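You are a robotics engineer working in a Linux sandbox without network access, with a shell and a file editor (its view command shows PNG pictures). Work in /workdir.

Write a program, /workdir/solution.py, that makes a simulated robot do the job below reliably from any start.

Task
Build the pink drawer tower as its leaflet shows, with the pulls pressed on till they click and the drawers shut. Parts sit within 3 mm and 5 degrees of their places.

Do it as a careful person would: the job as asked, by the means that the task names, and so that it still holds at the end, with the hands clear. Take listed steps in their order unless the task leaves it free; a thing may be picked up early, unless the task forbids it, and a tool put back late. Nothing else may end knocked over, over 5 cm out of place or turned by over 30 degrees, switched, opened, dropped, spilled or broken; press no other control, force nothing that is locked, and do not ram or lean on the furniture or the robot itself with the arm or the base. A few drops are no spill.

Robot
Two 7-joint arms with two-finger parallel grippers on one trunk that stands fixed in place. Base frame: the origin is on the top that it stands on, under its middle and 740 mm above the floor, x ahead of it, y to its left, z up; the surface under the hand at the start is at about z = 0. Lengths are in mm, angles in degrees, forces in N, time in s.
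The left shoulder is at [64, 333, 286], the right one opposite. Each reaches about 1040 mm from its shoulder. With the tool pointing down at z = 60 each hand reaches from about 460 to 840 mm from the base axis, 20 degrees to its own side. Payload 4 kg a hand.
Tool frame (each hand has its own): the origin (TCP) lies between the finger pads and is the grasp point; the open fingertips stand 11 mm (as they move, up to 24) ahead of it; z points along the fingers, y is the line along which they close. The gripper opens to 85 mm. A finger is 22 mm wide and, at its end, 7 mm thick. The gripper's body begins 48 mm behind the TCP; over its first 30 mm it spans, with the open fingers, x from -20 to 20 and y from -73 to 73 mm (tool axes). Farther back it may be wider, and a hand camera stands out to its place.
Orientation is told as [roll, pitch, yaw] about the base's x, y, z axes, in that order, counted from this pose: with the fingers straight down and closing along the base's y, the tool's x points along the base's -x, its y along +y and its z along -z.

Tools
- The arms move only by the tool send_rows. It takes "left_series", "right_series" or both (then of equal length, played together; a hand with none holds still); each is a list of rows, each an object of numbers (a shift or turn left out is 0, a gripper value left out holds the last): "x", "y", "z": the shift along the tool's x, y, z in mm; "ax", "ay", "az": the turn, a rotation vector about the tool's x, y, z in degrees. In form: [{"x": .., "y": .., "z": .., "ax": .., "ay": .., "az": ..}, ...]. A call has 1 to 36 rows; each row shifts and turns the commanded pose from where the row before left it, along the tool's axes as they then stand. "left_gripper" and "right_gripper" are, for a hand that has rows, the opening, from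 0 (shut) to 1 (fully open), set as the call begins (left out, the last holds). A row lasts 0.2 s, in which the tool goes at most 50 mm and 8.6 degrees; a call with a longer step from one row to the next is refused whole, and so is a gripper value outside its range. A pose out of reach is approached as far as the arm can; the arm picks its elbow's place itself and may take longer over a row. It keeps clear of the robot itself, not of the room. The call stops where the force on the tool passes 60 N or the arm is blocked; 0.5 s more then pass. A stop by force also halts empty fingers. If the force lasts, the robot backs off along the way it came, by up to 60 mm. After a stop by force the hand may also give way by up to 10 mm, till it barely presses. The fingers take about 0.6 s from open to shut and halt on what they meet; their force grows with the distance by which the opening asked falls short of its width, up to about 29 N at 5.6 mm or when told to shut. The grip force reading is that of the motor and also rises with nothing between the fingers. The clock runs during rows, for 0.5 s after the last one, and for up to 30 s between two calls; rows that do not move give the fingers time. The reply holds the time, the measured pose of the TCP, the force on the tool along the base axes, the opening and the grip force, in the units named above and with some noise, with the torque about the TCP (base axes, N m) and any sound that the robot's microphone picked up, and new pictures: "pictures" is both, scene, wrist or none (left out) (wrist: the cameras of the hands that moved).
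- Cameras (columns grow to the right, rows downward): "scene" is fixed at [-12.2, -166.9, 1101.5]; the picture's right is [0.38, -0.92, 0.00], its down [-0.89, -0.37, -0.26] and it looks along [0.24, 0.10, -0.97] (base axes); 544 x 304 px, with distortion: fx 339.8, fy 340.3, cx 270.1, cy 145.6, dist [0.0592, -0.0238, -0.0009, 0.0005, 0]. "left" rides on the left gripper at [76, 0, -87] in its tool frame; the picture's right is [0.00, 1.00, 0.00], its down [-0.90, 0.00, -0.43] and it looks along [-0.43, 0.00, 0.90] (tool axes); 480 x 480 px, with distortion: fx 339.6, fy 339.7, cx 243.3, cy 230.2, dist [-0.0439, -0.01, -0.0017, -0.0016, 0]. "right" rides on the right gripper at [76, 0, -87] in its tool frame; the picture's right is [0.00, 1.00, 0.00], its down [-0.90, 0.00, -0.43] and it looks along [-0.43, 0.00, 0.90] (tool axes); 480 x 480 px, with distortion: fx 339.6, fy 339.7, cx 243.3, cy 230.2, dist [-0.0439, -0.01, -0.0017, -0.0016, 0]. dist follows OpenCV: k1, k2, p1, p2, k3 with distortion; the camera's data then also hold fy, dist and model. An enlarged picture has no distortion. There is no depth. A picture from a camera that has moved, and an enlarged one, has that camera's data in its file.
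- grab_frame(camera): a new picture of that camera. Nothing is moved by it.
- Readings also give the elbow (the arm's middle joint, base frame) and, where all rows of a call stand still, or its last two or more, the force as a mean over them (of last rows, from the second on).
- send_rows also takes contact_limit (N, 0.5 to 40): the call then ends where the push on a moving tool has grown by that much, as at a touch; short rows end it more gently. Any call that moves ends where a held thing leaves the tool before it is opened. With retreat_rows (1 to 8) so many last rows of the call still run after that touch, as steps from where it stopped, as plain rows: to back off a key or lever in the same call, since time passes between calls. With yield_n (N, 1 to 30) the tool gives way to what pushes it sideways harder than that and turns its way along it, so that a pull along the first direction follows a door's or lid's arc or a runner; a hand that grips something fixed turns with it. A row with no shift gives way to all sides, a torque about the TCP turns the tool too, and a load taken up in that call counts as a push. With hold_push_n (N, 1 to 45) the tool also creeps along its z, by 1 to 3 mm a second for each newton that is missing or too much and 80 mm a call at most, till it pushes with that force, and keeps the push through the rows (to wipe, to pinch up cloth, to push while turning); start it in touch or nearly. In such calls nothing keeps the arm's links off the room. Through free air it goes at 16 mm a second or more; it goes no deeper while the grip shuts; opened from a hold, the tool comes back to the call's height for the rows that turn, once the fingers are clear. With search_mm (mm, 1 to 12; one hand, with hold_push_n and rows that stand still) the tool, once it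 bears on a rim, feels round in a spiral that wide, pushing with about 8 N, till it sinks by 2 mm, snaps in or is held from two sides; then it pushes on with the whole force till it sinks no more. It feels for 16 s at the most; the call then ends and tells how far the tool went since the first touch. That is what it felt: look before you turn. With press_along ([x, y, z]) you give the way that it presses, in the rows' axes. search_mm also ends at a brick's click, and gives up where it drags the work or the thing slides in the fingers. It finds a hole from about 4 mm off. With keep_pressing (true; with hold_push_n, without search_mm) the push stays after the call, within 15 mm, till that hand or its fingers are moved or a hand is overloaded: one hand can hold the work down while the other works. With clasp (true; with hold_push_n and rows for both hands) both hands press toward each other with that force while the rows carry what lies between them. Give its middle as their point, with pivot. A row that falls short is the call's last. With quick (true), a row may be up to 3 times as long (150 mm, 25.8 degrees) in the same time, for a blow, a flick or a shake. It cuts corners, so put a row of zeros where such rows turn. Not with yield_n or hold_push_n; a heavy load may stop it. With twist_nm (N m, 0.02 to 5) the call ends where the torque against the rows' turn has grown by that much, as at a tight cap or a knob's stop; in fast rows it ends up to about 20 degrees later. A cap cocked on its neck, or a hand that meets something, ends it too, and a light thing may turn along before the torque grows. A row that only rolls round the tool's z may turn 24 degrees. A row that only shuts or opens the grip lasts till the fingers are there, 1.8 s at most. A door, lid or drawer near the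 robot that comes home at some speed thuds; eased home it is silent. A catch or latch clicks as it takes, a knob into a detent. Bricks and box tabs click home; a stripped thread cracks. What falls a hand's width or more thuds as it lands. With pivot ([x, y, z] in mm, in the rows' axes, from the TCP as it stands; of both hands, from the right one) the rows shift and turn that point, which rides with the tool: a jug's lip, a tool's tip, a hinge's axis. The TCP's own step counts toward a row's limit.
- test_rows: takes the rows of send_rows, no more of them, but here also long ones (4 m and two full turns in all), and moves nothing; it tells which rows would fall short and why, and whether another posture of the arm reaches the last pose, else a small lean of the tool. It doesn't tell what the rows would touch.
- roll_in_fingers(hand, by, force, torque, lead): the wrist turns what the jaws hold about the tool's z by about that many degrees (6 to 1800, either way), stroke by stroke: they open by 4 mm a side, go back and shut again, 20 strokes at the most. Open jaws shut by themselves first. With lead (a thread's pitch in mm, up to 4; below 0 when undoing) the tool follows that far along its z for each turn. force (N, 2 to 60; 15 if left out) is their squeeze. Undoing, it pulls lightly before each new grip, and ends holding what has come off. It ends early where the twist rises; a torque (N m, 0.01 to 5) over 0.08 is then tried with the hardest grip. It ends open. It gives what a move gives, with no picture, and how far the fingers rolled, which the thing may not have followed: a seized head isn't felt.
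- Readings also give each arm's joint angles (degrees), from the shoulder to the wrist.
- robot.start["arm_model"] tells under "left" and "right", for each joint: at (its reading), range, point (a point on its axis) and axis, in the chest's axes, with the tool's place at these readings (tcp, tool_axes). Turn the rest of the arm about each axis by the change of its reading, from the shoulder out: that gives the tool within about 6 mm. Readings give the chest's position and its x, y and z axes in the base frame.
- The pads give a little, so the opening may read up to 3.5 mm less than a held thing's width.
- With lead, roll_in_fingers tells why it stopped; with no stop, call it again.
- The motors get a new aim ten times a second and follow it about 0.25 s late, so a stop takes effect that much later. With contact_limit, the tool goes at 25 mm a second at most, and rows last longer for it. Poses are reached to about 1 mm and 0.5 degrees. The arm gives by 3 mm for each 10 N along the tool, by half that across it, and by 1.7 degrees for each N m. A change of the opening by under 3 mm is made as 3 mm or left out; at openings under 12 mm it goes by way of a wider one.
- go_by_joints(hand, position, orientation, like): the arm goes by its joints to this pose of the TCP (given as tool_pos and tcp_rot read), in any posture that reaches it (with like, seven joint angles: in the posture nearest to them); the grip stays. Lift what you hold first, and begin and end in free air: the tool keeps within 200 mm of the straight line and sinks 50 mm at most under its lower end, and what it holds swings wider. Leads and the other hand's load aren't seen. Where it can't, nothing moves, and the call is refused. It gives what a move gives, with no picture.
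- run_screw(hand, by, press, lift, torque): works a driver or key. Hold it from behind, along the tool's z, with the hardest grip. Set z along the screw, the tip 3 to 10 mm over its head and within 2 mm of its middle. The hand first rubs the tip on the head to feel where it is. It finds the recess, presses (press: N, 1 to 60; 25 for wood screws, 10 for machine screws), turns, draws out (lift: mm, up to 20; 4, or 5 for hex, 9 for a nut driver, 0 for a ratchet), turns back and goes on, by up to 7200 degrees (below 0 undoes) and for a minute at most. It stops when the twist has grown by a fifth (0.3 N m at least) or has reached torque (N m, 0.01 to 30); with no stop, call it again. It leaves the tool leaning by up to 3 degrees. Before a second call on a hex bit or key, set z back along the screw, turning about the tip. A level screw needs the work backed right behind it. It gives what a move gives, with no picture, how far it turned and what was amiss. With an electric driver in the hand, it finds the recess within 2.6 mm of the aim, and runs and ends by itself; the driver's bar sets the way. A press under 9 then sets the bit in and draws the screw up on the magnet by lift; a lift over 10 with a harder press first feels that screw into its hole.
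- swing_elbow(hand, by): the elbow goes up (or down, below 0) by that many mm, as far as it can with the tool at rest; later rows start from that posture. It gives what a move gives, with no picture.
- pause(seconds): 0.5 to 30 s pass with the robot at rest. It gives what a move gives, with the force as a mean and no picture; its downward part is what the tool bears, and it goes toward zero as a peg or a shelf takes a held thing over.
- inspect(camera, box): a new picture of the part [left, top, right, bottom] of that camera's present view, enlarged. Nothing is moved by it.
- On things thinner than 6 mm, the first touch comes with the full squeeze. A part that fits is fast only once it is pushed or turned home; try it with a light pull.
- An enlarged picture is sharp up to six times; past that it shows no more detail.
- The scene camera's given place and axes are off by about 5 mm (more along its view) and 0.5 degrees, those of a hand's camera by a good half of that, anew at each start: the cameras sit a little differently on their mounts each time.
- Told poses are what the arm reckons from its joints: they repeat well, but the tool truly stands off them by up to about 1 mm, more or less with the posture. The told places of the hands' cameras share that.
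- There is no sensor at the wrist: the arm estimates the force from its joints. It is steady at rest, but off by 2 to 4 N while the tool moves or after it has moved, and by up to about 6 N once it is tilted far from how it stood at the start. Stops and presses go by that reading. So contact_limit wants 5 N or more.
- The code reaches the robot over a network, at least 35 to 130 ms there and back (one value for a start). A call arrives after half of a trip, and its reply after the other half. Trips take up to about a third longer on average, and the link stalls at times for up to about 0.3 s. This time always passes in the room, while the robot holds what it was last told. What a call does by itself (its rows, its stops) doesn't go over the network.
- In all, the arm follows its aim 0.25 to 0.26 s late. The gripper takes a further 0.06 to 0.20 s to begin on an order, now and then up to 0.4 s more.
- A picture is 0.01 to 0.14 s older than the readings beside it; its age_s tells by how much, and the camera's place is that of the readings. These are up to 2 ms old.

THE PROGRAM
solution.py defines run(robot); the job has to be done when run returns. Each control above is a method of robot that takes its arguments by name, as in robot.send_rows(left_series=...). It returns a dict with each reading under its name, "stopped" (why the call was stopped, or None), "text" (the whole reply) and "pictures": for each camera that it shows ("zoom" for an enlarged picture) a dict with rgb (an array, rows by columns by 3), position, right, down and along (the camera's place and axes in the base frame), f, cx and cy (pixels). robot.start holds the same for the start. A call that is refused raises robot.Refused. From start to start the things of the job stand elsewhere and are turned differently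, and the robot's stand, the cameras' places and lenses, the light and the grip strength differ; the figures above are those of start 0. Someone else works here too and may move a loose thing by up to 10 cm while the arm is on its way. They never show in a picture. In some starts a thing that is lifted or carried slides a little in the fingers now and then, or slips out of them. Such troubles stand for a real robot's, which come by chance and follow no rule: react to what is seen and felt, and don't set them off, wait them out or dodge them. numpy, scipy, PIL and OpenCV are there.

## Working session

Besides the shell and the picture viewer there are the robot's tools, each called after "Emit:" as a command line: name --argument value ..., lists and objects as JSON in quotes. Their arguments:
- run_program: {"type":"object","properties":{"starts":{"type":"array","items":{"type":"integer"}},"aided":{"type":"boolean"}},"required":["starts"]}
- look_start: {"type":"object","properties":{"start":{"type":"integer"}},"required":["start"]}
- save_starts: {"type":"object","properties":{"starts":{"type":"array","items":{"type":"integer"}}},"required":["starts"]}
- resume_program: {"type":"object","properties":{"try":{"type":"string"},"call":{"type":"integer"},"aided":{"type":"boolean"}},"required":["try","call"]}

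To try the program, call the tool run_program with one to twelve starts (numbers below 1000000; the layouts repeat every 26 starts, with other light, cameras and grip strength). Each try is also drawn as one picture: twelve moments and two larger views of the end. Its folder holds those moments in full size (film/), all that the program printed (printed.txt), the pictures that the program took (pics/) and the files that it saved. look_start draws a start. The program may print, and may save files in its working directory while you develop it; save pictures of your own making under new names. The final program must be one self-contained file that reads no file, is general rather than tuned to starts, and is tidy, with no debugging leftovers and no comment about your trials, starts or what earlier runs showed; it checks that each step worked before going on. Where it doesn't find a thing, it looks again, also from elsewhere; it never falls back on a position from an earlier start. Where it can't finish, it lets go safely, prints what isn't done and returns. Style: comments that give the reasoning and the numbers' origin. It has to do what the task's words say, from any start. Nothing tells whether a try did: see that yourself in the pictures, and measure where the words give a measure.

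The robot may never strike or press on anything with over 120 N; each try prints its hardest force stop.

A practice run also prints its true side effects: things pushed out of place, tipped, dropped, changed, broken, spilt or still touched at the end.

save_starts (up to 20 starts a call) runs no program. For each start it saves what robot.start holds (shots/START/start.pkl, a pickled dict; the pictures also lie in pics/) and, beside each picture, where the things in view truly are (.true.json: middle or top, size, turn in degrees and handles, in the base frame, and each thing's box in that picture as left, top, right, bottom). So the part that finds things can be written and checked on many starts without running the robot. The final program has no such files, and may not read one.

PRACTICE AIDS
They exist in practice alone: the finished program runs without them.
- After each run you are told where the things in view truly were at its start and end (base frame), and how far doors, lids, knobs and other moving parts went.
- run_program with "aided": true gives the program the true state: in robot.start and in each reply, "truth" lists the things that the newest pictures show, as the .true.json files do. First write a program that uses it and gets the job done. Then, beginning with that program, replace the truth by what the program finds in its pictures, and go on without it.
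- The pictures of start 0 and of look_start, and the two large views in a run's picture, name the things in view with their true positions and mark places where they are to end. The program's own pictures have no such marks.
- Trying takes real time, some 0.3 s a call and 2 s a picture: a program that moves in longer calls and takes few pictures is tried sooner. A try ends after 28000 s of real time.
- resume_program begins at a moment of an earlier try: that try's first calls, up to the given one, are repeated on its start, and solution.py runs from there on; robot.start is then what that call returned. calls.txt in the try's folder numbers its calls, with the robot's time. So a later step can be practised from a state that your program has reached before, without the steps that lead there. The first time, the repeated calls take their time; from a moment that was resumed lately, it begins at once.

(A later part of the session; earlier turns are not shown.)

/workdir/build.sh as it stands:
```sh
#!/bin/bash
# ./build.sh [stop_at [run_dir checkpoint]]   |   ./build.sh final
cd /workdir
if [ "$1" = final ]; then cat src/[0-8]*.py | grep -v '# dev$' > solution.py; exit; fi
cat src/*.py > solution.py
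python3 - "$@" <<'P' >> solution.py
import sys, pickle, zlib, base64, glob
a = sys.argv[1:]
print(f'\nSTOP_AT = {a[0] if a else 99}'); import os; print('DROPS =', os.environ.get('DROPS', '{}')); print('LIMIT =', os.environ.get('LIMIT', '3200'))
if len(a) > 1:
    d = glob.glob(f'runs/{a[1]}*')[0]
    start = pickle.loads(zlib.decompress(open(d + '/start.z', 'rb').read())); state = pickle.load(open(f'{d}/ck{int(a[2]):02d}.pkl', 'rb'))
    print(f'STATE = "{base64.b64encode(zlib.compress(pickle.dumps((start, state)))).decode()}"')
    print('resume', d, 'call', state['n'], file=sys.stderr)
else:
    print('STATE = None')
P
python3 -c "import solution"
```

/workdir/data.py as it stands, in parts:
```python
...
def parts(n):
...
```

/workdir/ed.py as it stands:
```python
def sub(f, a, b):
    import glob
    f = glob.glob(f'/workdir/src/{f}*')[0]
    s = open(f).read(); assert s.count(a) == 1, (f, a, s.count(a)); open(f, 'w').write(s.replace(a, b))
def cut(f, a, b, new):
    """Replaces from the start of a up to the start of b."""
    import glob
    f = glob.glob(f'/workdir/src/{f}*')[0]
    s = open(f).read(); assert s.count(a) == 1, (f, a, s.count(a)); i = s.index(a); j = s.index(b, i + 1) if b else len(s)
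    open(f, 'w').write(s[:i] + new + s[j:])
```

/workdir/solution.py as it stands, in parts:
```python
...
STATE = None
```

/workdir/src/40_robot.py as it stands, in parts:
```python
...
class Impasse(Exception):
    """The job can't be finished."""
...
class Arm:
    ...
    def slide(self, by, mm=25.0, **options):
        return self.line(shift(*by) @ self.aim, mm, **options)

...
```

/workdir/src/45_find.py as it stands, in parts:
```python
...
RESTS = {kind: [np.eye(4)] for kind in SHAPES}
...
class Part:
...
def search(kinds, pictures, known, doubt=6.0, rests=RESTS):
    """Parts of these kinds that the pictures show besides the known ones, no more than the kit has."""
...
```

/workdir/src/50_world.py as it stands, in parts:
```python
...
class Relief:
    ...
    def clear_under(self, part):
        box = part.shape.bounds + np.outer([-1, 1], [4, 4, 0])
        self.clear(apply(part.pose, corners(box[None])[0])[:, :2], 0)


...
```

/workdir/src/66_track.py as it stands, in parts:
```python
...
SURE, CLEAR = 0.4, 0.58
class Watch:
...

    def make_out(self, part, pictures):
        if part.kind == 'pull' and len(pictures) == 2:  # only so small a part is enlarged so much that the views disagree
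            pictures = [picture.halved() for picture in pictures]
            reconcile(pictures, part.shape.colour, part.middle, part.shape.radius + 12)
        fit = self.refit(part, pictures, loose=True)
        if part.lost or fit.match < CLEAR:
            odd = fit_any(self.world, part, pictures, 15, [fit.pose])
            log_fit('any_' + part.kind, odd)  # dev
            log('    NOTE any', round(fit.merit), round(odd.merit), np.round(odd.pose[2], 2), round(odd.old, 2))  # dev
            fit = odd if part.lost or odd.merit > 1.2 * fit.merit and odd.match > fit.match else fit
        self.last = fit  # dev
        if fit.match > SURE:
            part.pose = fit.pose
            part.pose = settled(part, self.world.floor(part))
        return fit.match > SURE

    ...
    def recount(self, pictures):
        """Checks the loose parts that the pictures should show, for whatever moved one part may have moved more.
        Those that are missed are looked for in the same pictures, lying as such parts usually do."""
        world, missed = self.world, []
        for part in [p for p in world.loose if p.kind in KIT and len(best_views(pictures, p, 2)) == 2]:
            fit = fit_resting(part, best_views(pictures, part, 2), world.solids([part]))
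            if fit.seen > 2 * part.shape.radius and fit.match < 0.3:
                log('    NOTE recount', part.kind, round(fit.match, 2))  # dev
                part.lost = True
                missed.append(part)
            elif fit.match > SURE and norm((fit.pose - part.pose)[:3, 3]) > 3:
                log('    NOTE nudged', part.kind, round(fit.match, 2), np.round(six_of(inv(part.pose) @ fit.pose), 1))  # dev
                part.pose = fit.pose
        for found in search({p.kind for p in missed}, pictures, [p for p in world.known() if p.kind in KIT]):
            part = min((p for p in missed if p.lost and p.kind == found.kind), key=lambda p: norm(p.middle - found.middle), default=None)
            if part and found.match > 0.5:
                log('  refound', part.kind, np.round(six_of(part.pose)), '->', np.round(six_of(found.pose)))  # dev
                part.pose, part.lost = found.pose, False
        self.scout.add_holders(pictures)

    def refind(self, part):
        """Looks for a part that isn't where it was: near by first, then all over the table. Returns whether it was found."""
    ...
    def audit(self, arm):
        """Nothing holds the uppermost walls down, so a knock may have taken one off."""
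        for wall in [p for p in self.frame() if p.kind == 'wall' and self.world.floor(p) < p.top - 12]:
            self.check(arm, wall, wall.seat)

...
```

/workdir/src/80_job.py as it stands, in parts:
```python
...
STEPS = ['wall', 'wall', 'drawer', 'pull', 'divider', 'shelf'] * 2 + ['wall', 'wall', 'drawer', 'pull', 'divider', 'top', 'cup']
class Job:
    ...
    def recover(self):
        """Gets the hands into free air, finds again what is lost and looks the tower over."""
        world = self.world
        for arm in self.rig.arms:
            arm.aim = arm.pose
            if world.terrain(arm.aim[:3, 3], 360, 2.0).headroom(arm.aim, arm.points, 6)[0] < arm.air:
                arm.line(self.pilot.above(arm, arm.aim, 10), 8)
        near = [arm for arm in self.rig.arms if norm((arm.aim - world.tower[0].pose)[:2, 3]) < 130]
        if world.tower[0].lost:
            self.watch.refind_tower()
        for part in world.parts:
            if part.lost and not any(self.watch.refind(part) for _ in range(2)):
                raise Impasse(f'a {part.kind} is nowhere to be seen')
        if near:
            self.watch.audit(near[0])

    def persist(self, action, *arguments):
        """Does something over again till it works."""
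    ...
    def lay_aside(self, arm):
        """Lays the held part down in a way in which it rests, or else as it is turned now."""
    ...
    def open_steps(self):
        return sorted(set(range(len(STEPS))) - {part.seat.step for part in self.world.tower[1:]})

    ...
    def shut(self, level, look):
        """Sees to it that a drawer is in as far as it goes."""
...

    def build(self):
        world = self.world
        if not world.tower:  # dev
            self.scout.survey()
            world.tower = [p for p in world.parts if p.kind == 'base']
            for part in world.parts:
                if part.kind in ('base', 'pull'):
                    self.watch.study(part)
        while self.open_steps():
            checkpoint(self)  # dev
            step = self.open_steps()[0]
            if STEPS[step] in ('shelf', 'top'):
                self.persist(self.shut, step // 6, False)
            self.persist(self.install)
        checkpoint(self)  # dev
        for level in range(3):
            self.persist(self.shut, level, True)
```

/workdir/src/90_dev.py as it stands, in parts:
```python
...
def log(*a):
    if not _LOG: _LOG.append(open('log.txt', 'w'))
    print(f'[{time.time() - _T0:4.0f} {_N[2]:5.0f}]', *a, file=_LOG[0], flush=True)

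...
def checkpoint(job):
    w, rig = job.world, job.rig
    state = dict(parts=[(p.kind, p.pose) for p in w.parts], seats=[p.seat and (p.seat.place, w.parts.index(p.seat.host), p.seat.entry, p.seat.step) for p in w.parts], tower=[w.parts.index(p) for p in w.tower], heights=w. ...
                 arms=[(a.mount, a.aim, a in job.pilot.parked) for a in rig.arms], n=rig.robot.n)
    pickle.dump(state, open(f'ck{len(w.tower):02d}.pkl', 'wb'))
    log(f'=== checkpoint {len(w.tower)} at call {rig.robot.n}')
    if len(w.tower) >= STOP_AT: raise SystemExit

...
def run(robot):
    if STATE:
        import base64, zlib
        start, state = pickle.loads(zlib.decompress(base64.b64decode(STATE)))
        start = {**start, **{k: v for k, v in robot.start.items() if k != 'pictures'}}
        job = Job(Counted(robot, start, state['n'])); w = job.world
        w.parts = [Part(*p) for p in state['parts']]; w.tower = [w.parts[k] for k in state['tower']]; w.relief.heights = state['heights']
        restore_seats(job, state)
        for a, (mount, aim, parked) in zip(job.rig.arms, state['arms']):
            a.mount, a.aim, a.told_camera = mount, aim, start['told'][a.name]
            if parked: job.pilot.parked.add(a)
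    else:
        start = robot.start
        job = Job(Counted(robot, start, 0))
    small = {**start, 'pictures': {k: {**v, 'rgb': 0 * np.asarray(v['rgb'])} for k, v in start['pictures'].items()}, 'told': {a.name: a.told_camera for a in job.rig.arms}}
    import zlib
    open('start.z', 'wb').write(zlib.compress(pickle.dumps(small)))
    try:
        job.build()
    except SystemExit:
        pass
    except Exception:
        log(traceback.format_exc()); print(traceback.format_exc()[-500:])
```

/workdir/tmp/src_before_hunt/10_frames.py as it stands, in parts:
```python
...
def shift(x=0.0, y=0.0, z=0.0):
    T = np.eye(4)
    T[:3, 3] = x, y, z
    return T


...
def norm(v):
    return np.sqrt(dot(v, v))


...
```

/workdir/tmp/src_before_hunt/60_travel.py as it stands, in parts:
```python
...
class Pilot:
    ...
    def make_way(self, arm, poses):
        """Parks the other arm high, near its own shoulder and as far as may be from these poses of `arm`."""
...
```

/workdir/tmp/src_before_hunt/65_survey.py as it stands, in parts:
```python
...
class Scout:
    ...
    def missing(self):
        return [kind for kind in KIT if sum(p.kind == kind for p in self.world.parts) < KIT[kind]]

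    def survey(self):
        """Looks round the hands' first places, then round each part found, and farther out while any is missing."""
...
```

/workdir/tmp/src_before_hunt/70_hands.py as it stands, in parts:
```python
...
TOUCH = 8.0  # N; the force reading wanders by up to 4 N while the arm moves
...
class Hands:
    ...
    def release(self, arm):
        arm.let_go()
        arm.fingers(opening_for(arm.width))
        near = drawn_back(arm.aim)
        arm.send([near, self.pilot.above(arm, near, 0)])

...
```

```bash
cd /workdir && grep -h "nudged" runs/027*/log.txt | head -12; cat src/45_find.py | sed -n 1,110p; cat sm
```

```text
[ 722   775]     NOTE nudged pull 0.63 [-2.5  1.5 -0.9  0.  -0.7 -1.1]
[ 944  1016]     NOTE nudged divider 0.46 [-4.7  1.7 -0.  -0.  -0.   0.7]
[ 944  1016]     NOTE nudged pull 0.54 [ 4.1 -0.2  0.1 -0.   1.3  2.2]
[1030  1109]     NOTE nudged divider 0.64 [ 7.2 -2.3  0.   0.   0.  -0.5]
[1256  1439]     NOTE nudged divider 0.47 [-7.8  2.2 -0.  -0.  -0.   0.5]
[1315  1518]     NOTE nudged pull 0.48 [ 3.  -1.1  0.6 -0.   1.5  2.6]
[1315  1518]     NOTE nudged divider 0.67 [ 8.3 -2.3  0.   0.   0.  -0.5]
[1440  1755]     NOTE nudged pull 0.66 [-3.4  1.1 -0.7  0.  -0.3 -0.4]
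[ 411   467]     NOTE nudged wall 0.67 [-1.2 -2.8 -0.  -0.  -0.  -0.1]


# ------------------------------------------------------------------ finding the parts

KIT = dict(base=1, wall=6, drawer=3, pull=3, divider=3, shelf=2, top=1, cup=1)


def lying(kind, rotation):
    """The pose of a part that is turned so and touches the table."""
    return shift(z=-apply(rotation, SHAPES[kind].hull)[:, 2].min()) @ rotation


# The ways in which the parts lie about. Walls stand in a rack 8 mm high and dividers in slots 4 mm above the table.
# A pull leans on its stem (30 degrees follow from its sizes) or stands on its flat back.
RESTS = {kind: [np.eye(4)] for kind in SHAPES}
RESTS.update(wall=[shift(z=8)], divider=[shift(z=4)], pull=[lying('pull', turn(X, a)) for a in (30.4, -90)])

# The ways in which a part can be laid on the bare table to be taken anew.
STOPS = {**RESTS, 'wall': [np.eye(4)], 'divider': [np.eye(4)]}

# More such ways, for a part that has fallen over and takes two quarter turns to set upright. Stood on its stem, a pull falls forward.
HALFWAYS = dict(wall=[(Y, 90), (Y, -90)], drawer=[(X, -90)], pull=[(X, 0), (X, 90)], cup=[(X, 90)])

# All ways in which a part may lie after a fall.
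FALLS = dict(wall=[(Z, 0), (Y, 90), (Y, -90)], divider=[(Z, 0), (X, 90), (X, -90)], drawer=[(Y, 90), (Y, -90), (X, -90), (X, 180)],
             pull=[(X, 180), (Y, 90), (Y, -90), (X, 90)], cup=[(X, 90), (X, 180)])
ALL_RESTS = {kind: RESTS[kind] + [lying(kind, turn(*way)) for way in FALLS.get(kind, [])] for kind in SHAPES}


class Part:
    def __init__(self, kind, pose):
        self.kind, self.shape, self.pose = kind, SHAPES[kind], pose
        self.seat, self.lost = None, False  # where it is built in; whether its pose is only a guess

    @property
    def members(self):
        return [(self.shape, np.eye(4))]

    @property
    def solid(self):
        return self.pose, self.shape.boxes

    @property
    def middle(self):
        return apply(self.pose, self.shape.middle)

    @property
    def top(self):
        return apply(self.pose, self.shape.hull)[:, 2].max()

    @property
    def bottom(self):
        return apply(self.pose, self.shape.hull)[:, 2].min()

    def lies(self, rests):
        """Whether it lies in one of these ways, and so on no other part."""
        return any(np.all(abs(self.pose[2] - rest[2]) < [0.03, 0.03, 0.03, 1.5]) for rest in rests[self.kind])

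    def overlaps(self, other):
        """Whether the two fill the same space, as two readings of one thing do."""
        return any(np.mean(box_distance(apply(inv(b.pose) @ a.pose, a.shape.edges[::3, :3]), b.shape.bounds[None]) < -0.5) > 0.1
                   for a, b in ((self, other), (other, self))) or norm(self.middle - other.middle) < 10


def as_it_lies(part):
    """The part's pose, turned as it is, with its middle over the origin and touching the table."""
    return shift(*-part.middle[:2], -part.bottom) @ part.pose


def members_of(parts, pose):
    """Parts that move as one, with their places in the frame `pose`."""
    return [(part.shape, inv(pose) @ part.pose) for part in parts]


def steepness(picture, points):
    """The cosine of the angle between the view and the vertical."""
    return unit(picture.pose[:3, 3] - points)[..., 2]


def best_views(pictures, part, count):
    """The pictures that show the part most fully and most steeply."""
    points = apply(part.pose, part.shape.edges[::5, :3])
    worth = np.array([p.shows(points)[1].mean() ** 3 * steepness(p, part.middle) ** 2 for p in pictures])
    return [pictures[k] for k in np.argsort(-worth)[:count] if worth[k] > 0.2]


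def plan_view(pictures, colour, level, corner, cells, cell):
    """A map of a colour at some height, rows along y; the steeper a view, the more it counts."""
    total, weight = np.zeros((2, cells[1], cells[0]), np.float32)
    for picture in pictures:
        uv, shown = picture.ground(level, corner, cells, cell)
        total += shown * cv2.remap(picture.colour(colour), uv, None, cv2.INTER_LINEAR)
        weight += shown
    return total / np.maximum(weight, 1e-3)


def stencil(kind, pose, cell):
    """The part seen from above, counting for it, in a border of 6 mm that counts against it."""
    shape = SHAPES[kind]
    half = int(norm(apply(pose, shape.edges[:, :3])[:, :2]).max() / cell) + 5
    mask = np.zeros((2 * half + 1,) * 2, np.uint8)
    for box in apply(pose, corners(shape.boxes)):
        fill(mask, box[:, :2] / cell + half, 1)
    border = cv2.dilate(mask, disc(6 / cell)) - mask
    return np.float32(mask / mask.sum() - border / border.sum())


def hunches(kind, rest, pictures, low, high, cell=2.0):
    """Poses between the corners low and high at which the kind's colour has its outline, the likeliest first."""
    shape = SHAPES[kind]
#!/bin/bash
# sm run [from [to]] : one line per step
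f=$(ls -d /workdir/runs/$1* | head -1)/log.txt
python3 - "$f" "${2:-0}" "${3:-99}" <<'P'
import sys, re
k = 0; out = ['']; a, b = int(sys.argv[2]), int(sys.argv[3])
def nums(s): return [float(x) for x in re.findall(r'-?\d+\.?\d*', s.replace('np.float64', ''))]
for line in open(sys.argv[1]):
    t = line[line.find(']') + 1:].strip()
    if t.startswith('=== checkpoint'):
        k = int(t.split()[2]); out.append(f'{k}:' if a <= k <= b else ''); continue
    if not a <= k <= b: continue
    w = t.split()
    if t.startswith('PLAN'): s = f"{w[1]} {'L' if 'left' in w else 'R'} w{w[w.index('width')+1]} c{w[w.index('cost')+1]}" + (' STOP' if 'STOP' in w else '')
    elif t.startswith('fit f'): s = f"{w[2].split('_')[0][:2]}{w[4][1:]}" + (f'({w[1]})' if float(w[4]) < 0.4 else '')
    elif t.startswith('lowered'): s = 'v%.0f' % nums(t)[2]
    elif t.startswith('slid'): v = nums(t); s = ('SLID' + str([round(x) for x in v[:6]])).replace(' ', '') if max(map(abs, v[:6])) > 2.5 else ''
    elif t.startswith('tower moved'): v = nums(t); s = ('TM' + str([round(v[i], 1) for i in (0, 1, 2, 5)])).replace(' ', '') if max(map(abs, v)) > 1.5 else ''
    elif t.startswith('CHECK'): v = nums(t); s = ('CK' + str([round(x, 1) for x in v])).replace(' ', '') if max(map(abs, v)) > 1.8 else 'ok'
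    elif t.startswith('SETBACK'): s = '<' + t[8:60] + '>'
    elif t.startswith('TEXT'): s = '"' + t[5:70] + '"'
    elif t.startswith(('pressed', 'refound', 'drawer 0', 'drawer 1', 'drawer 2', 'found', 'NOTE')): s = re.sub(r' +', ' ', t)[:100]
    elif t.startswith('.') and 'STOP' in t and 'changed by as much' not in t: s = '!' + t[t.find('STOP') + 5:][:70] + '!'
    elif not line.startswith('[') and 'Error' in line: s = line.strip()
    else: s = ''
    if s: out[-1] += ' ' + s
for o in out:
    if o: print(o[:int(__import__('os').environ.get('W', 420))])
P
```

```bash
cd /workdir && cat ed.py && python3 - <<'E'
from ed import *
cut('66', "            elif fit.match > SURE and norm((fit.pose - part.pose)[:3, 3]) > 3:", "        for found in search({p.kind for p in missed}", "")
sub('66', """    def make_out(self, part, pictures):
""", """    def make_out(self, part, pictures):
        \"\"\"Tells from close pictures how a part lies: as it did, or else in whatever way fits them clearly better.\"\"\"
""")
sub('80', """        for part in world.parts:
            if part.lost and not any(self.watch.refind(part) for _ in range(2)):
                raise Impasse(f'a {part.kind} is nowhere to be seen')
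        if near:
            self.watch.audit(near[0])
""", """        self.find_lost()
        if near:
            self.watch.audit(near[0])

    def find_lost(self):
        for part in self.world.parts:
            if part.lost and not any(self.watch.refind(part) for _ in range(2)):
                raise Impasse(f'a {part.kind} is nowhere to be seen')
""")
cut('80', "    def build(self):", None, '''    def prepare(self):
        """Finds the kit. The base, on which all else depends, and the small pulls get a close look."""
        world = self.world
        self.scout.survey()
        hands = np.mean([arm.chain.shoulder * [0, 1, 0] + 400 * X for arm in self.rig.arms], axis=0)
        while self.scout.missing():  # the search for a lost part also finds one that has fallen over
            kind = self.scout.missing()[0]
            part = Part(kind, shift(*hands) @ RESTS[kind][0])
            part.lost = True
            world.parts.append(part)
            self.find_lost()
            world.relief.clear_under(part)
        world.tower = [p for p in world.parts if p.kind == 'base']
        for part in [p for p in world.parts if p.kind in ('base', 'pull')]:
            self.persist(self.watch.study, part)

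    def build(self):
        """Follows the leaflet. A knock may take a wall off and so open a step again, but not without end."""
        for _ in range(2 * len(STEPS)):
            checkpoint(self)  # dev
            if not self.open_steps():
                break
            step = self.open_steps()[0]
            if STEPS[step] in ('shelf', 'top'):
                self.persist(self.shut, step // 6, False)
            self.persist(self.install)
        else:
            raise Impasse('the tower keeps coming apart')
        for level in range(3):
            self.persist(self.shut, level, True)

    def undone(self):
        steps = self.open_steps() if self.world.tower else range(len(STEPS))
        return [f'{STEPS[step]} (step {step + 1})' for step in steps] + ['shutting the drawers']

    def retire(self):
        """Lays down what is still held, on the spot if nowhere else, and parks the hands high over the table."""
        for arm in self.rig.arms:
            for _ in range(3):
                with contextlib.suppress(Setback):
                    if arm.held:
                        self.lay_aside(arm)
            with contextlib.suppress(Setback):
                if arm.held:
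                    arm.slide(-arm.aim[2, 3] * Z, 5, contact_limit=TOUCH)
                    self.hands.release(arm)
        for arm in sorted(self.rig.arms, key=lambda arm: arm not in self.pilot.parked):
            with contextlib.suppress(Setback):
                self.pilot.make_way(arm, [arm.aim])


def run(robot):
    job = Job(robot)
    try:
        job.prepare()
        job.build()
        print('The tower is built: all parts were seen in their seats, and the drawers are shut.')
    except (Impasse, Setback, robot.Refused) as trouble:
        print(f'Given up, for {trouble}. Not done: {", ".join(job.undone())}.')
    job.retire()
''')
sub('90', """        job.build()
    except SystemExit:""", """        if not STATE: job.prepare()
        job.build()
        job.retire()
        log('NOTE done')
    except SystemExit:""")
E
./build.sh
```

```text
def sub(f, a, b):
    import glob
    f = glob.glob(f'/workdir/src/{f}*')[0]
    s = open(f).read(); assert s.count(a) == 1, (f, a, s.count(a)); open(f, 'w').write(s.replace(a, b))
def cut(f, a, b, new):
    """Replaces from the start of a up to the start of b."""
    import glob
    f = glob.glob(f'/workdir/src/{f}*')[0]
    s = open(f).read(); assert s.count(a) == 1, (f, a, s.count(a)); i = s.index(a); j = s.index(b, i + 1) if b else len(s)
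    open(f, 'w').write(s[:i] + new + s[j:])
```

Emit:
run_program --starts '[155,147,132,152,136,145,150,140]'

```text
start 155: the simulator could not run this start; take another

start 147: the program ran to its end; ended at 1893 s after 700 calls; force stops 0; side effects: none; picture: runs/028_start147/film.png
truly, at the start (base frame, mm): tower base middle [207.0, -30.0, 9.0], turned 45.0 degrees; side wall middle [229.0, 79.0, 33.0], turned -91.0 degrees; side wall middle [230.0, 119.0, 33.0], turned -91.0 degrees; tower drawer middle [155.0, -184.0, 15.0], turned -103.0 degrees; drawer divider middle [363.0, -325.0, 17.0], turned -91.0 degrees; tower shelf middle [391.0, 131.0, 9.0], turned -100.0 degrees; side wall middle [231.0, 159.0, 33.0], turned -91.0 degrees; side wall middle [231.0, 199.0, 33.0], turned -91.0 degrees; tower drawer middle [233.0, -295.0, 15.0], turned -88.0 degrees; drawer divider middle [407.0, -325.0, 17.0], turned -91.0 degrees; tower shelf middle [461.0, 294.0, 9.0], turned 24.0 degrees; side wall middle [232.0, 239.0, 33.0], turned -91.0 degrees; side wall middle [233.0, 279.0, 33.0], turned -91.0 degrees; tower drawer middle [375.0, -213.0, 15.0], turned -81.0 degrees; drawer divider middle [451.0, -326.0, 17.0], turned -91.0 degrees; tower top middle [385.0, -88.0, 8.0], turned -89.0 degrees
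truly, at the end (base frame, mm): drawer divider middle [360.0, -325.0, 17.0], turned -90.0 degrees; tower shelf middle [207.0, -29.0, 52.0], turned 45.0 degrees; tower drawer middle [211.0, -35.0, 108.0], turned 45.0 degrees; tower shelf middle [207.0, -29.0, 94.0], turned 45.0 degrees; side wall middle [175.0, -61.0, 118.0], turned -135.0 degrees; side wall middle [239.0, 3.0, 118.0], turned -135.0 degrees; tower top middle [385.0, -88.0, 8.0], turned -89.0 degrees; brush cup middle [398.0, -465.0, 24.0], turned -91.0 degrees; drawer pull middle [254.0, -77.0, 109.0], turned 45.0 degrees
Traceback (most recent call last):
  File "solution.py", line 2769, in run
    job.build()
    ~~~~~~~~~^^
  File "solution.py", line 2625, in build
    self.persist(self.install)
    ~~~~~~~~~~~~^^^^^^^^^^^^^^
  File "solution.py", line 2534, in persist
    raise Impasse(reason)
<run_path>.Impasse: no divider can be brought to its place

start 132: the program ran to its end; ended at 2575 s after 1162 calls; force stops 0; side effects: none; picture: runs/028_start132/film.png
truly, at the start (base frame, mm): tower base middle [285.0, -65.0, 9.0], turned -149.0 degrees; side wall middle [304.0, 53.0, 33.0], turned -82.0 degrees; side wall middle [299.0, 92.0, 33.0], turned -82.0 degrees; tower drawer middle [289.0, -199.0, 15.0], turned -90.0 degrees; drawer divider middle [411.0, -324.0, 17.0], turned -90.0 degrees; tower shelf middle [469.0, 104.0, 9.0], turned 89.0 degrees; side wall middle [294.0, 132.0, 33.0], turned -82.0 degrees; side wall middle [288.0, 172.0, 33.0], turned -82.0 degrees; tower drawer middle [305.0, -297.0, 15.0], turned -89.0 degrees; drawer divider middle [455.0, -324.0, 17.0], turned -90.0 degrees; tower shelf middle [531.0, 272.0, 9.0], turned -98.0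 degrees; side wall middle [283.0, 211.0, 33.0], turned -82.0 degrees; side wall middle [278.0, 251.0, 33.0], turned -82.0 degrees; tower drawer middle [440.0, -186.0, 15.0], turned -164.0 degrees; drawer divider middle [499.0, -324.0, 17.0], turned -90.0 degrees; tower top middle [463.0, -36.0, 8.0], turned -100.0 degrees
truly, at the end (base frame, mm): tower base middle [286.0, -65.0, 9.0], turned -149.0 degrees; side wall middle [325.0, -41.0, 34.0], turned 31.0 degrees; side wall middle [248.0, -88.0, 34.0], turned 31.0 degrees; tower drawer middle [283.0, -59.0, 24.0], turned -149.0 degrees; tower shelf middle [287.0, -65.0, 52.0], turned -149.0 degrees; side wall middle [325.0, -41.0, 76.0], turned 31.0 degrees; side wall middle [248.0, -88.0, 76.0], turned 31.0 degrees; tower drawer middle [283.0, -58.0, 108.0], turned -149.0 degrees; drawer divider middle [286.0, -62.0, 68.0], turned 32.0 degrees; tower shelf middle [287.0, -65.0, 94.0], turned -149.0 degrees; side wall middle [325.0, -41.0, 118.0], turned 31.0 degrees; side wall middle [248.0, -88.0, 118.0], turned -149.0 degrees; tower drawer middle [283.0, -58.0, 66.0], turned -149.0 degrees; tower top middle [287.0, -64.0, 135.0], turned -148.0 degrees; brush cup middle [178.0, -309.0, 24.0], turned -137.0 degrees; drawer pull middle [252.0, -7.0, 67.0], turned -148.0 degrees
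Traceback (most recent call last):
  File "solution.py", line 2769, in run
    job.build()
    ~~~~~~~~~^^
  File "solution.py", line 2625, in build
    self.persist(self.install)
    ~~~~~~~~~~~~^^^^^^^^^^^^^^
  File "solution.py", line 2534, in persist
    raise Impasse(reason)
<run_path>.Impasse: the other arm has nowhere to go

start 152: the program ran to its end; ended at 1539 s after 587 calls; force stops 0; side effects: none; picture: runs/028_start152/film.png
truly, at the start (base frame, mm): tower base middle [288.0, -39.0, 9.0], turned -137.0 degrees; side wall middle [191.0, 85.0, 33.0], turned -99.0 degrees; side wall middle [197.0, 125.0, 33.0], turned -99.0 degrees; tower drawer middle [290.0, -177.0, 15.0], turned -82.0 degrees; drawer divider middle [411.0, -324.0, 17.0], turned -90.0 degrees; tower shelf middle [467.0, 108.0, 9.0], turned 96.0 degrees; side wall middle [203.0, 164.0, 33.0], turned -99.0 degrees; side wall middle [210.0, 204.0, 33.0], turned -99.0 degrees; tower drawer middle [205.0, -302.0, 15.0], turned 74.0 degrees; drawer divider middle [455.0, -324.0, 17.0], turned -90.0 degrees; tower shelf middle [414.0, 255.0, 9.0], turned -62.0 degrees; side wall middle [216.0, 243.0, 33.0], turned -99.0 degrees; side wall middle [222.0, 283.0, 33.0], turned -99.0 degrees; tower drawer middle [462.0, -167.0, 15.0], turned 8.0 degrees; drawer divider middle [499.0, -324.0, 17.0], turned -90.0 degrees; tower top middle [461.0, -27.0, 8.0], turned -81.0 degrees
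truly, at the end (base frame, mm): tower base middle [289.0, -40.0, 9.0], turned -137.0 degrees; side wall middle [256.0, -71.0, 34.0], turned 43.0 degrees; tower drawer middle [285.0, -35.0, 24.0], turned -137.0 degrees; tower shelf middle [289.0, -40.0, 52.0], turned -137.0 degrees; side wall middle [256.0, -71.0, 76.0], turned -137.0 degrees; tower drawer middle [285.0, -35.0, 108.0], turned -137.0 degrees; tower shelf middle [289.0, -40.0, 94.0], turned -137.0 degrees; side wall middle [322.0, -9.0, 118.0], turned 43.0 degrees; side wall middle [256.0, -71.0, 118.0], turned 43.0 degrees; tower drawer middle [284.0, -35.0, 66.0], turned -136.0 degrees; drawer divider middle [499.0, -324.0, 17.0], turned -90.0 degrees; tower top middle [461.0, -27.0, 8.0], turned -81.0 degrees; brush cup middle [327.0, -277.0, 24.0], turned -96.0 degrees; drawer pull middle [244.0, 9.0, 25.0], turned -137.0 degrees; drawer pull middle [243.0, 8.0, 67.0], turned -136.0 degrees; drawer pull middle [356.0, -448.0, 13.0], turned 37.0 degrees
Traceback (most recent call last):
  File "solution.py", line 2769, in run
    job.build()
    ~~~~~~~~~^^
  File "solution.py", line 2625, in build
    self.persist(self.install)
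    ~~~~~~~~~~~~^^^^^^^^^^^^^^
  File "solution.py", line 2534, in persist
    raise Impasse(reason)
<run_path>.Impasse: no pull can be brought to its place

start 136: the program ran to its end; ended at 2089 s after 741 calls; force stops 0; side effects: dt pull0 is still touched; picture: runs/028_start136/film.png
truly, at the start (base frame, mm): tower base middle [330.0, -60.0, 9.0], turned -90.0 degrees; side wall middle [200.0, 83.0, 33.0], turned -96.0 degrees; side wall middle [204.0, 123.0, 33.0], turned -96.0 degrees; tower drawer middle [203.0, -201.0, 15.0], turned 60.0 degrees; drawer divider middle [406.0, -319.0, 17.0], turned -83.0 degrees; tower shelf middle [410.0, 94.0, 9.0], turned -85.0 degrees; side wall middle [208.0, 163.0, 33.0], turned -96.0 degrees; side wall middle [212.0, 203.0, 33.0], turned -96.0 degrees; tower drawer middle [171.0, -35.0, 15.0], turned -92.0 degrees; drawer divider middle [450.0, -313.0, 17.0], turned -83.0 degrees; tower shelf middle [432.0, 342.0, 9.0], turned 0.0 degrees; side wall middle [216.0, 243.0, 33.0], turned -96.0 degrees; side wall middle [220.0, 282.0, 33.0], turned -96.0 degrees; tower drawer middle [426.0, -200.0, 15.0], turned -93.0 degrees; drawer divider middle [494.0, -308.0, 17.0], turned -83.0 degrees; tower top middle [466.0, -76.0, 8.0], turned 100.0 degrees
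truly, at the end (base frame, mm): tower base middle [332.0, -60.0, 9.0], turned -90.0 degrees; side wall middle [332.0, -15.0, 34.0], turned 90.0 degrees; side wall middle [332.0, -105.0, 34.0], turned 90.0 degrees; tower drawer middle [325.0, -60.0, 66.0], turned -90.0 degrees; tower shelf middle [332.0, -60.0, 52.0], turned -90.0 degrees; side wall middle [332.0, -15.0, 76.0], turned 90.0 degrees; side wall middle [332.0, -105.0, 76.0], turned 90.0 degrees; tower drawer middle [325.0, -59.0, 24.0], turned -89.0 degrees; drawer divider middle [330.0, -60.0, 68.0], turned 90.0 degrees; tower shelf middle [332.0, -60.0, 94.0], turned -90.0 degrees; side wall middle [332.0, -15.0, 118.0], turned 90.0 degrees; side wall middle [332.0, -105.0, 118.0], turned 91.0 degrees; tower drawer middle [325.0, -60.0, 108.0], turned -90.0 degrees; drawer divider middle [494.0, -308.0, 17.0], turned -83.0 degrees; tower top middle [466.0, -76.0, 8.0], turned 100.0 degrees; brush cup middle [169.0, -402.0, 24.0], turned -86.0 degrees
Traceback (most recent call last):
  File "solution.py", line 2769, in run
    job.build()
    ~~~~~~~~~^^
  File "solution.py", line 2625, in build
    self.persist(self.install)
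    ~~~~~~~~~~~~^^^^^^^^^^^^^^
  File "solution.py", line 2534, in persist
    raise Impasse(reason)
<run_path>.Impasse: there is no room to lay the pull down

start 145: the program ran to its end; ended at 2123 s after 770 calls; force stops 0; side effects: none; picture: runs/028_start145/film.png
truly, at the start (base frame, mm): tower base middle [346.0, 5.0, 9.0], turned -90.0 degrees; side wall middle [287.0, 140.0, 33.0], turned -80.0 degrees; side wall middle [279.0, 179.0, 33.0], turned -80.0 degrees; tower drawer middle [184.0, -95.0, 15.0], turned 150.0 degrees; drawer divider middle [411.0, -274.0, 17.0], turned -90.0 degrees; tower shelf middle [447.0, 169.0, 9.0], turned -87.0 degrees; side wall middle [272.0, 219.0, 33.0], turned -80.0 degrees; side wall middle [265.0, 258.0, 33.0], turned -80.0 degrees; tower drawer middle [243.0, -250.0, 15.0], turned -92.0 degrees; drawer divider middle [455.0, -274.0, 17.0], turned -90.0 degrees; tower shelf middle [547.0, 314.0, 9.0], turned 168.0 degrees; side wall middle [258.0, 297.0, 33.0], turned -80.0 degrees; side wall middle [251.0, 337.0, 33.0], turned -80.0 degrees; tower drawer middle [435.0, -150.0, 15.0], turned 2.0 degrees; drawer divider middle [499.0, -274.0, 17.0], turned -90.0 degrees; tower top middle [480.0, -2.0, 8.0], turned -90.0 degrees
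truly, at the end (base frame, mm): tower base middle [347.0, 5.0, 9.0], turned -90.0 degrees; side wall middle [347.0, 50.0, 34.0], turned 90.0 degrees; side wall middle [347.0, -40.0, 34.0], turned 90.0 degrees; tower drawer middle [340.0, 6.0, 24.0], turned -90.0 degrees; tower shelf middle [347.0, 5.0, 52.0], turned -90.0 degrees; side wall middle [347.0, 50.0, 76.0], turned 90.0 degrees; side wall middle [346.0, -40.0, 76.0], turned 90.0 degrees; tower drawer middle [339.0, 5.0, 108.0], turned -90.0 degrees; tower shelf middle [347.0, 5.0, 94.0], turned -90.0 degrees; side wall middle [346.0, 50.0, 118.0], turned 90.0 degrees; side wall middle [347.0, -39.0, 118.0], turned 90.0 degrees; tower drawer middle [339.0, 6.0, 66.0], turned -90.0 degrees; tower top middle [346.0, 6.0, 135.0], turned -90.0 degrees; brush cup middle [369.0, 7.0, 156.0], turned -124.0 degrees; drawer pull middle [279.0, 5.0, 109.0], turned -89.0 degrees; drawer pull middle [280.0, 5.0, 25.0], turned -91.0 degrees

start 150: the simulator could not run this start; take another

start 140: the program ran to its end; ended at 2403 s after 954 calls; force stops 0; side effects: none; picture: runs/028_start140/film.png
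truly, at the start (base frame, mm): tower base middle [284.0, -25.0, 9.0], turned -83.0 degrees; side wall middle [288.0, 83.0, 33.0], turned -87.0 degrees; side wall middle [286.0, 123.0, 33.0], turned -87.0 degrees; tower drawer middle [209.0, -162.0, 15.0], turned -108.0 degrees; drawer divider middle [409.0, -327.0, 17.0], turned -90.0 degrees; tower shelf middle [453.0, 87.0, 9.0], turned -106.0 degrees; side wall middle [284.0, 163.0, 33.0], turned -87.0 degrees; side wall middle [282.0, 203.0, 33.0], turned -87.0 degrees; tower drawer middle [196.0, -284.0, 15.0], turned -91.0 degrees; drawer divider middle [453.0, -328.0, 17.0], turned -90.0 degrees; tower shelf middle [466.0, 252.0, 9.0], turned -159.0 degrees; side wall middle [280.0, 243.0, 33.0], turned -87.0 degrees; side wall middle [277.0, 283.0, 33.0], turned -87.0 degrees; tower drawer middle [430.0, -193.0, 15.0], turned -72.0 degrees; drawer divider middle [497.0, -328.0, 17.0], turned -90.0 degrees; tower top middle [456.0, -60.0, 8.0], turned -92.0 degrees
truly, at the end (base frame, mm): tower base middle [286.0, -25.0, 9.0], turned -83.0 degrees; side wall middle [280.0, 20.0, 34.0], turned 97.0 degrees; side wall middle [292.0, -69.0, 34.0], turned 97.0 degrees; tower drawer middle [279.0, -25.0, 24.0], turned -83.0 degrees; tower shelf middle [286.0, -25.0, 52.0], turned -83.0 degrees; side wall middle [280.0, 20.0, 76.0], turned 97.0 degrees; side wall middle [292.0, -69.0, 76.0], turned 97.0 degrees; tower drawer middle [279.0, -25.0, 66.0], turned -82.0 degrees; tower shelf middle [286.0, -24.0, 94.0], turned -83.0 degrees; side wall middle [281.0, 20.0, 118.0], turned 97.0 degrees; side wall middle [292.0, -69.0, 118.0], turned 97.0 degrees; tower drawer middle [279.0, -25.0, 108.0], turned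 -83.0 degrees; tower top middle [286.0, -24.0, 135.0], turned -83.0 degrees; brush cup middle [309.0, -21.0, 156.0], turned 138.0 degrees; drawer pull middle [220.0, -32.0, 25.0], turned -83.0 degrees; drawer pull middle [220.0, -32.0, 109.0], turned -83.0 degrees
```

```bash
cd /workdir; ls runs | tail -8; for s in 147 152; do echo "== $s"; W=500 ./sm 028_start$s; done
```

```text
028_start132
028_start136
028_start140
028_start145
028_start147
028_start150
028_start152
028_start155
== 147
 found Counter({'wall': 5, 'drawer': 3, 'divider': 3, 'pull': 3, 'shelf': 2, 'top': 1, 'base': 1, 'cu found Counter({'wall': 6, 'drawer': 3, 'divider': 3, 'pull': 3, 'shelf': 2, 'top': 1, 'base': 1, 'cu se.70 se.67 se.65 se.70
1: wall L w12 c0.32 se.68 ha.57 to.73 v1 ha.65 to.77 ch.61 ok
2: wall R w12 c0.17 se.65 ha.52 to.64 v1 ha.59 to.66 ch.64 ok
3: drawer L w2.8 c0.14 se.74 <the fingers missed the drawer or have it askew> drawer L w2.8 c0.22 se.16(f018) se.15(f019) an.00(f020) NOTE any -121 0 [ -0.26 -0.23 0.94 209.49] 0.0 <a drawer is not where it was> NOTE stray 0.65 0.0 [ 237. -190. -0. -1. 0. -101.] se.69 an.69 NOTE any 541 541 [-0. -0. 1. -0.05] 0.0 drawer R w2.8 c0.56 se.68 ha.48 SLID[-1,-1,3,0,0,0] to.70 v-0 ha.54 to.68 ch.70 ok
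4: pull R w26.0 c1.6 se.41 se.68 ha.76 SLID[-2,0,1,0,5,0] to.62 ho.54 "heard: snap" v-1 ha.58 to.61 ho.62 ch.60 ok
5: divider R w3.0 c0.07 se.30(f038) se.61 ha.66 to.70 ho.64 v2 ha.65 to.68 ho.66 ch.73 ok to.63 ch.62 ok to.64 ch.00(f050) CK[-3.0,-3.0,0.0,-0.0,0.0,0.0] to.69 ch.68 ok
6: drawer 0 is out by 0.53 shelf R w26.5 c0.24 se.63 ha.63 to.68 v0 ha.64 ch.64 ok
7: wall R w12 c0.28 se.66 ha.59 to.54 v4 ha.56 SLID[0,0,3,0,0,0] to.58 ch.59 ok
8: wall R w12 c0.17 se.62 ha.58 to.65 v1 ha.58 to.64 ch.65 ok
9: drawer R w2.8 c0.1 se.72 ha.66 to.61 v-1 ha.61 to.63 ch.65 ok
10: pull R w26.0 c4.5 STOP se.50 ha.88 SLID[-1,0,3,0,0,0] v-3 se.69 pull R w26.0 c1.57 se.44 se.67 ha.76 to.65 ho.56 "heard: snap" v1 ha.91 to.67 ho.56 ch.83 ok
11: divider R w3.0 c0.03 se.52 ha.62 to.69 ho.56 v0 ha.67 to.67 ho.65 ch.73 ok to.58 ch.57 ok to.60 ch.00(f099) CK[-3.0,-3.0,0.0,0.0,-0.0,-0.0] to.70 ch.68 ok
12: drawer 1 is out by -0.05 shelf L w26.5 c0.31 se.64 ha.65 to.69 v1 ha.66 ch.68 ok
13: wall R w12 c0.2 se.64 ha.61 to.56 v1 ha.59 to.59 ch.59 ok
14: wall R w12 c0.02 se.63 ha.60 to.63 v0 ha.57 to.63 ch.65 ok
15: drawer L w2.8 c0.15 se.74 ha.54 to.64 TM[1.4,-0.7,2.3,0.2] v-1 ha.60 to.66 ch.67 ok
16: pull L w26.0 c5.03 STOP se.62 ha.57 v-0 se.67 pull R w26.0 c1.57 se.38(f128) se.68 ha.72 SLID[-2,0,4,0,-1,0] to.63 ho.46 "heard: snap" v-0 ha.57 to.68 ho.68 ch.85 ok
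17: <no divider can be brought to its place> to.68 ch.68 ok to.62 ch.60 ok <no divider can be brought to its place> to.58 ch.56 ok to.60 ch.63 ok <no divider can be brought to its place> to.64 ch.69 ok to.61 ch.71 ok <no divider can be brought to its place> to.60 ch.68 ok to.61 ch.71 ok <no divider can be brought to its place> to.59 ch.68 ok to.58 ch.71 ok <no divider can be brought to its place> to.64 TM[-0.8,1.8,0.1,0.1] ch.65 ok to.65 ch.63 ok <no divider can be brought to its place> <no divi
== 152
 found Counter({'wall': 6, 'drawer': 3, 'divider': 3, 'pull': 3, 'shelf': 2, 'top': 1, 'base': 1, 'cu found Counter({'wall': 6, 'drawer': 3, 'divider': 3, 'pull': 3, 'shelf': 2, 'top': 1, 'base': 1, 'cu se.71 se.73 se.78 se.72
1: wall R w12 c0.17 se.71 ha.64 to.76 v2 ha.64 to.79 ch.66 ok
2: wall R w12 c0.2 se.71 ha.57 to.70 v1 ha.62 to.68 ch.71 ok
3: drawer R w2.8 c0.15 se.75 ha.54 to.70 v-0 ha.61 to.69 ch.70 ok
4: pull L w26.0 c2.25 se.70 ha.55 to.65 TM[0.8,3.5,-0.4,-0.1] ho.55 "heard: snap" v0 ha.83 to.70 ho.59 ch.86 ok
5: divider R w3.0 c0.04 se.78 ha.68 to.73 TM[-0.4,-2.9,-0.0,0.0] ho.62 v0 ha.56 SLID[0,0,3,0,0,0] to.70 ho.69 ch.71 ok to.69 ch.72 ok to.68 ch.72 ok
6: drawer 0 is out by -0.06 shelf R w26.5 c0.24 se.66 ha.63 to.68 v1 ha.63 ch.64 ok
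7: wall R w12 c0.17 se.71 ha.66 to.58 v1 ha.64 to.62 ch.63 ok
8: wall R w12 c0.18 se.70 !stopped in row 8 (right hand): the held thing left the tool; the comma! "heard: thud" <the wall slipped out of the fingers> NOTE stray 0.65 0.0 [210. 204. 7. 0. -0. -99.] se.68 an.68 NOTE any 298 297 [-0.01 0. 1. 8.02] 0.0 wall R w12 c0.18 se.70 ha.64 to.63 v0 ha.63 to.57 ch.63 ok
9: drawer R w2.8 c0.13 se.73 ha.53 to.64 v-1 ha.59 to.71 ch.67 ok
10: pull R w26.0 c2.71 se.73 ha.74 to.63 ho.61 "heard: snap" v0 ha.81 to.68 ho.72 ch.86 ok
11: divider R w3.0 c0.03 se.79 ha.68 to.72 ho.60 v1 ha.63 SLID[0,0,3,0,0,0] to.69 ho.69 ch.71 ok to.71 ch.71 ok to.63 ch.63 ok
12: drawer 1 is out by 0.03 shelf R w26.5 c0.25 se.68 ha.63 to.67 v1 ha.65 ch.66 ok
13: wall R w12 c0.17 se.70 ha.65 to.64 v1 ha.63 to.67 ch.63 ok
14: wall R w12 c0.02 se.71 ha.64 to.64 v0 ha.63 to.60 ch.62 ok
15: drawer L w2.8 c0.16 se.71 ha.61 SLID[0,2,5,1,0,0] to.63 TM[-1.3,2.3,0.2,0.2] v-1 ha.65 to.71 ch.69 ok
16: pull R w26.0 c3.31 se.53 !stopped in row 7 (right hand): the held thing left the tool; the comma! "heard: thud" <the pull slipped out of the fingers> NOTE stray 0.53 0.0 [ 349. -450. 11. 91. -48. 87.] se.45 an.45 NOTE any 38 39 [ 1. 0.03 0.03 13.87] 0.0 <no pull can be brought to its place> <no pull can be brought to its place> <no pull can be brought to its place> <no pull can be brought to its place> <no pull can be brought to its place> <no pull can be brought to its place> <no pull can b
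```

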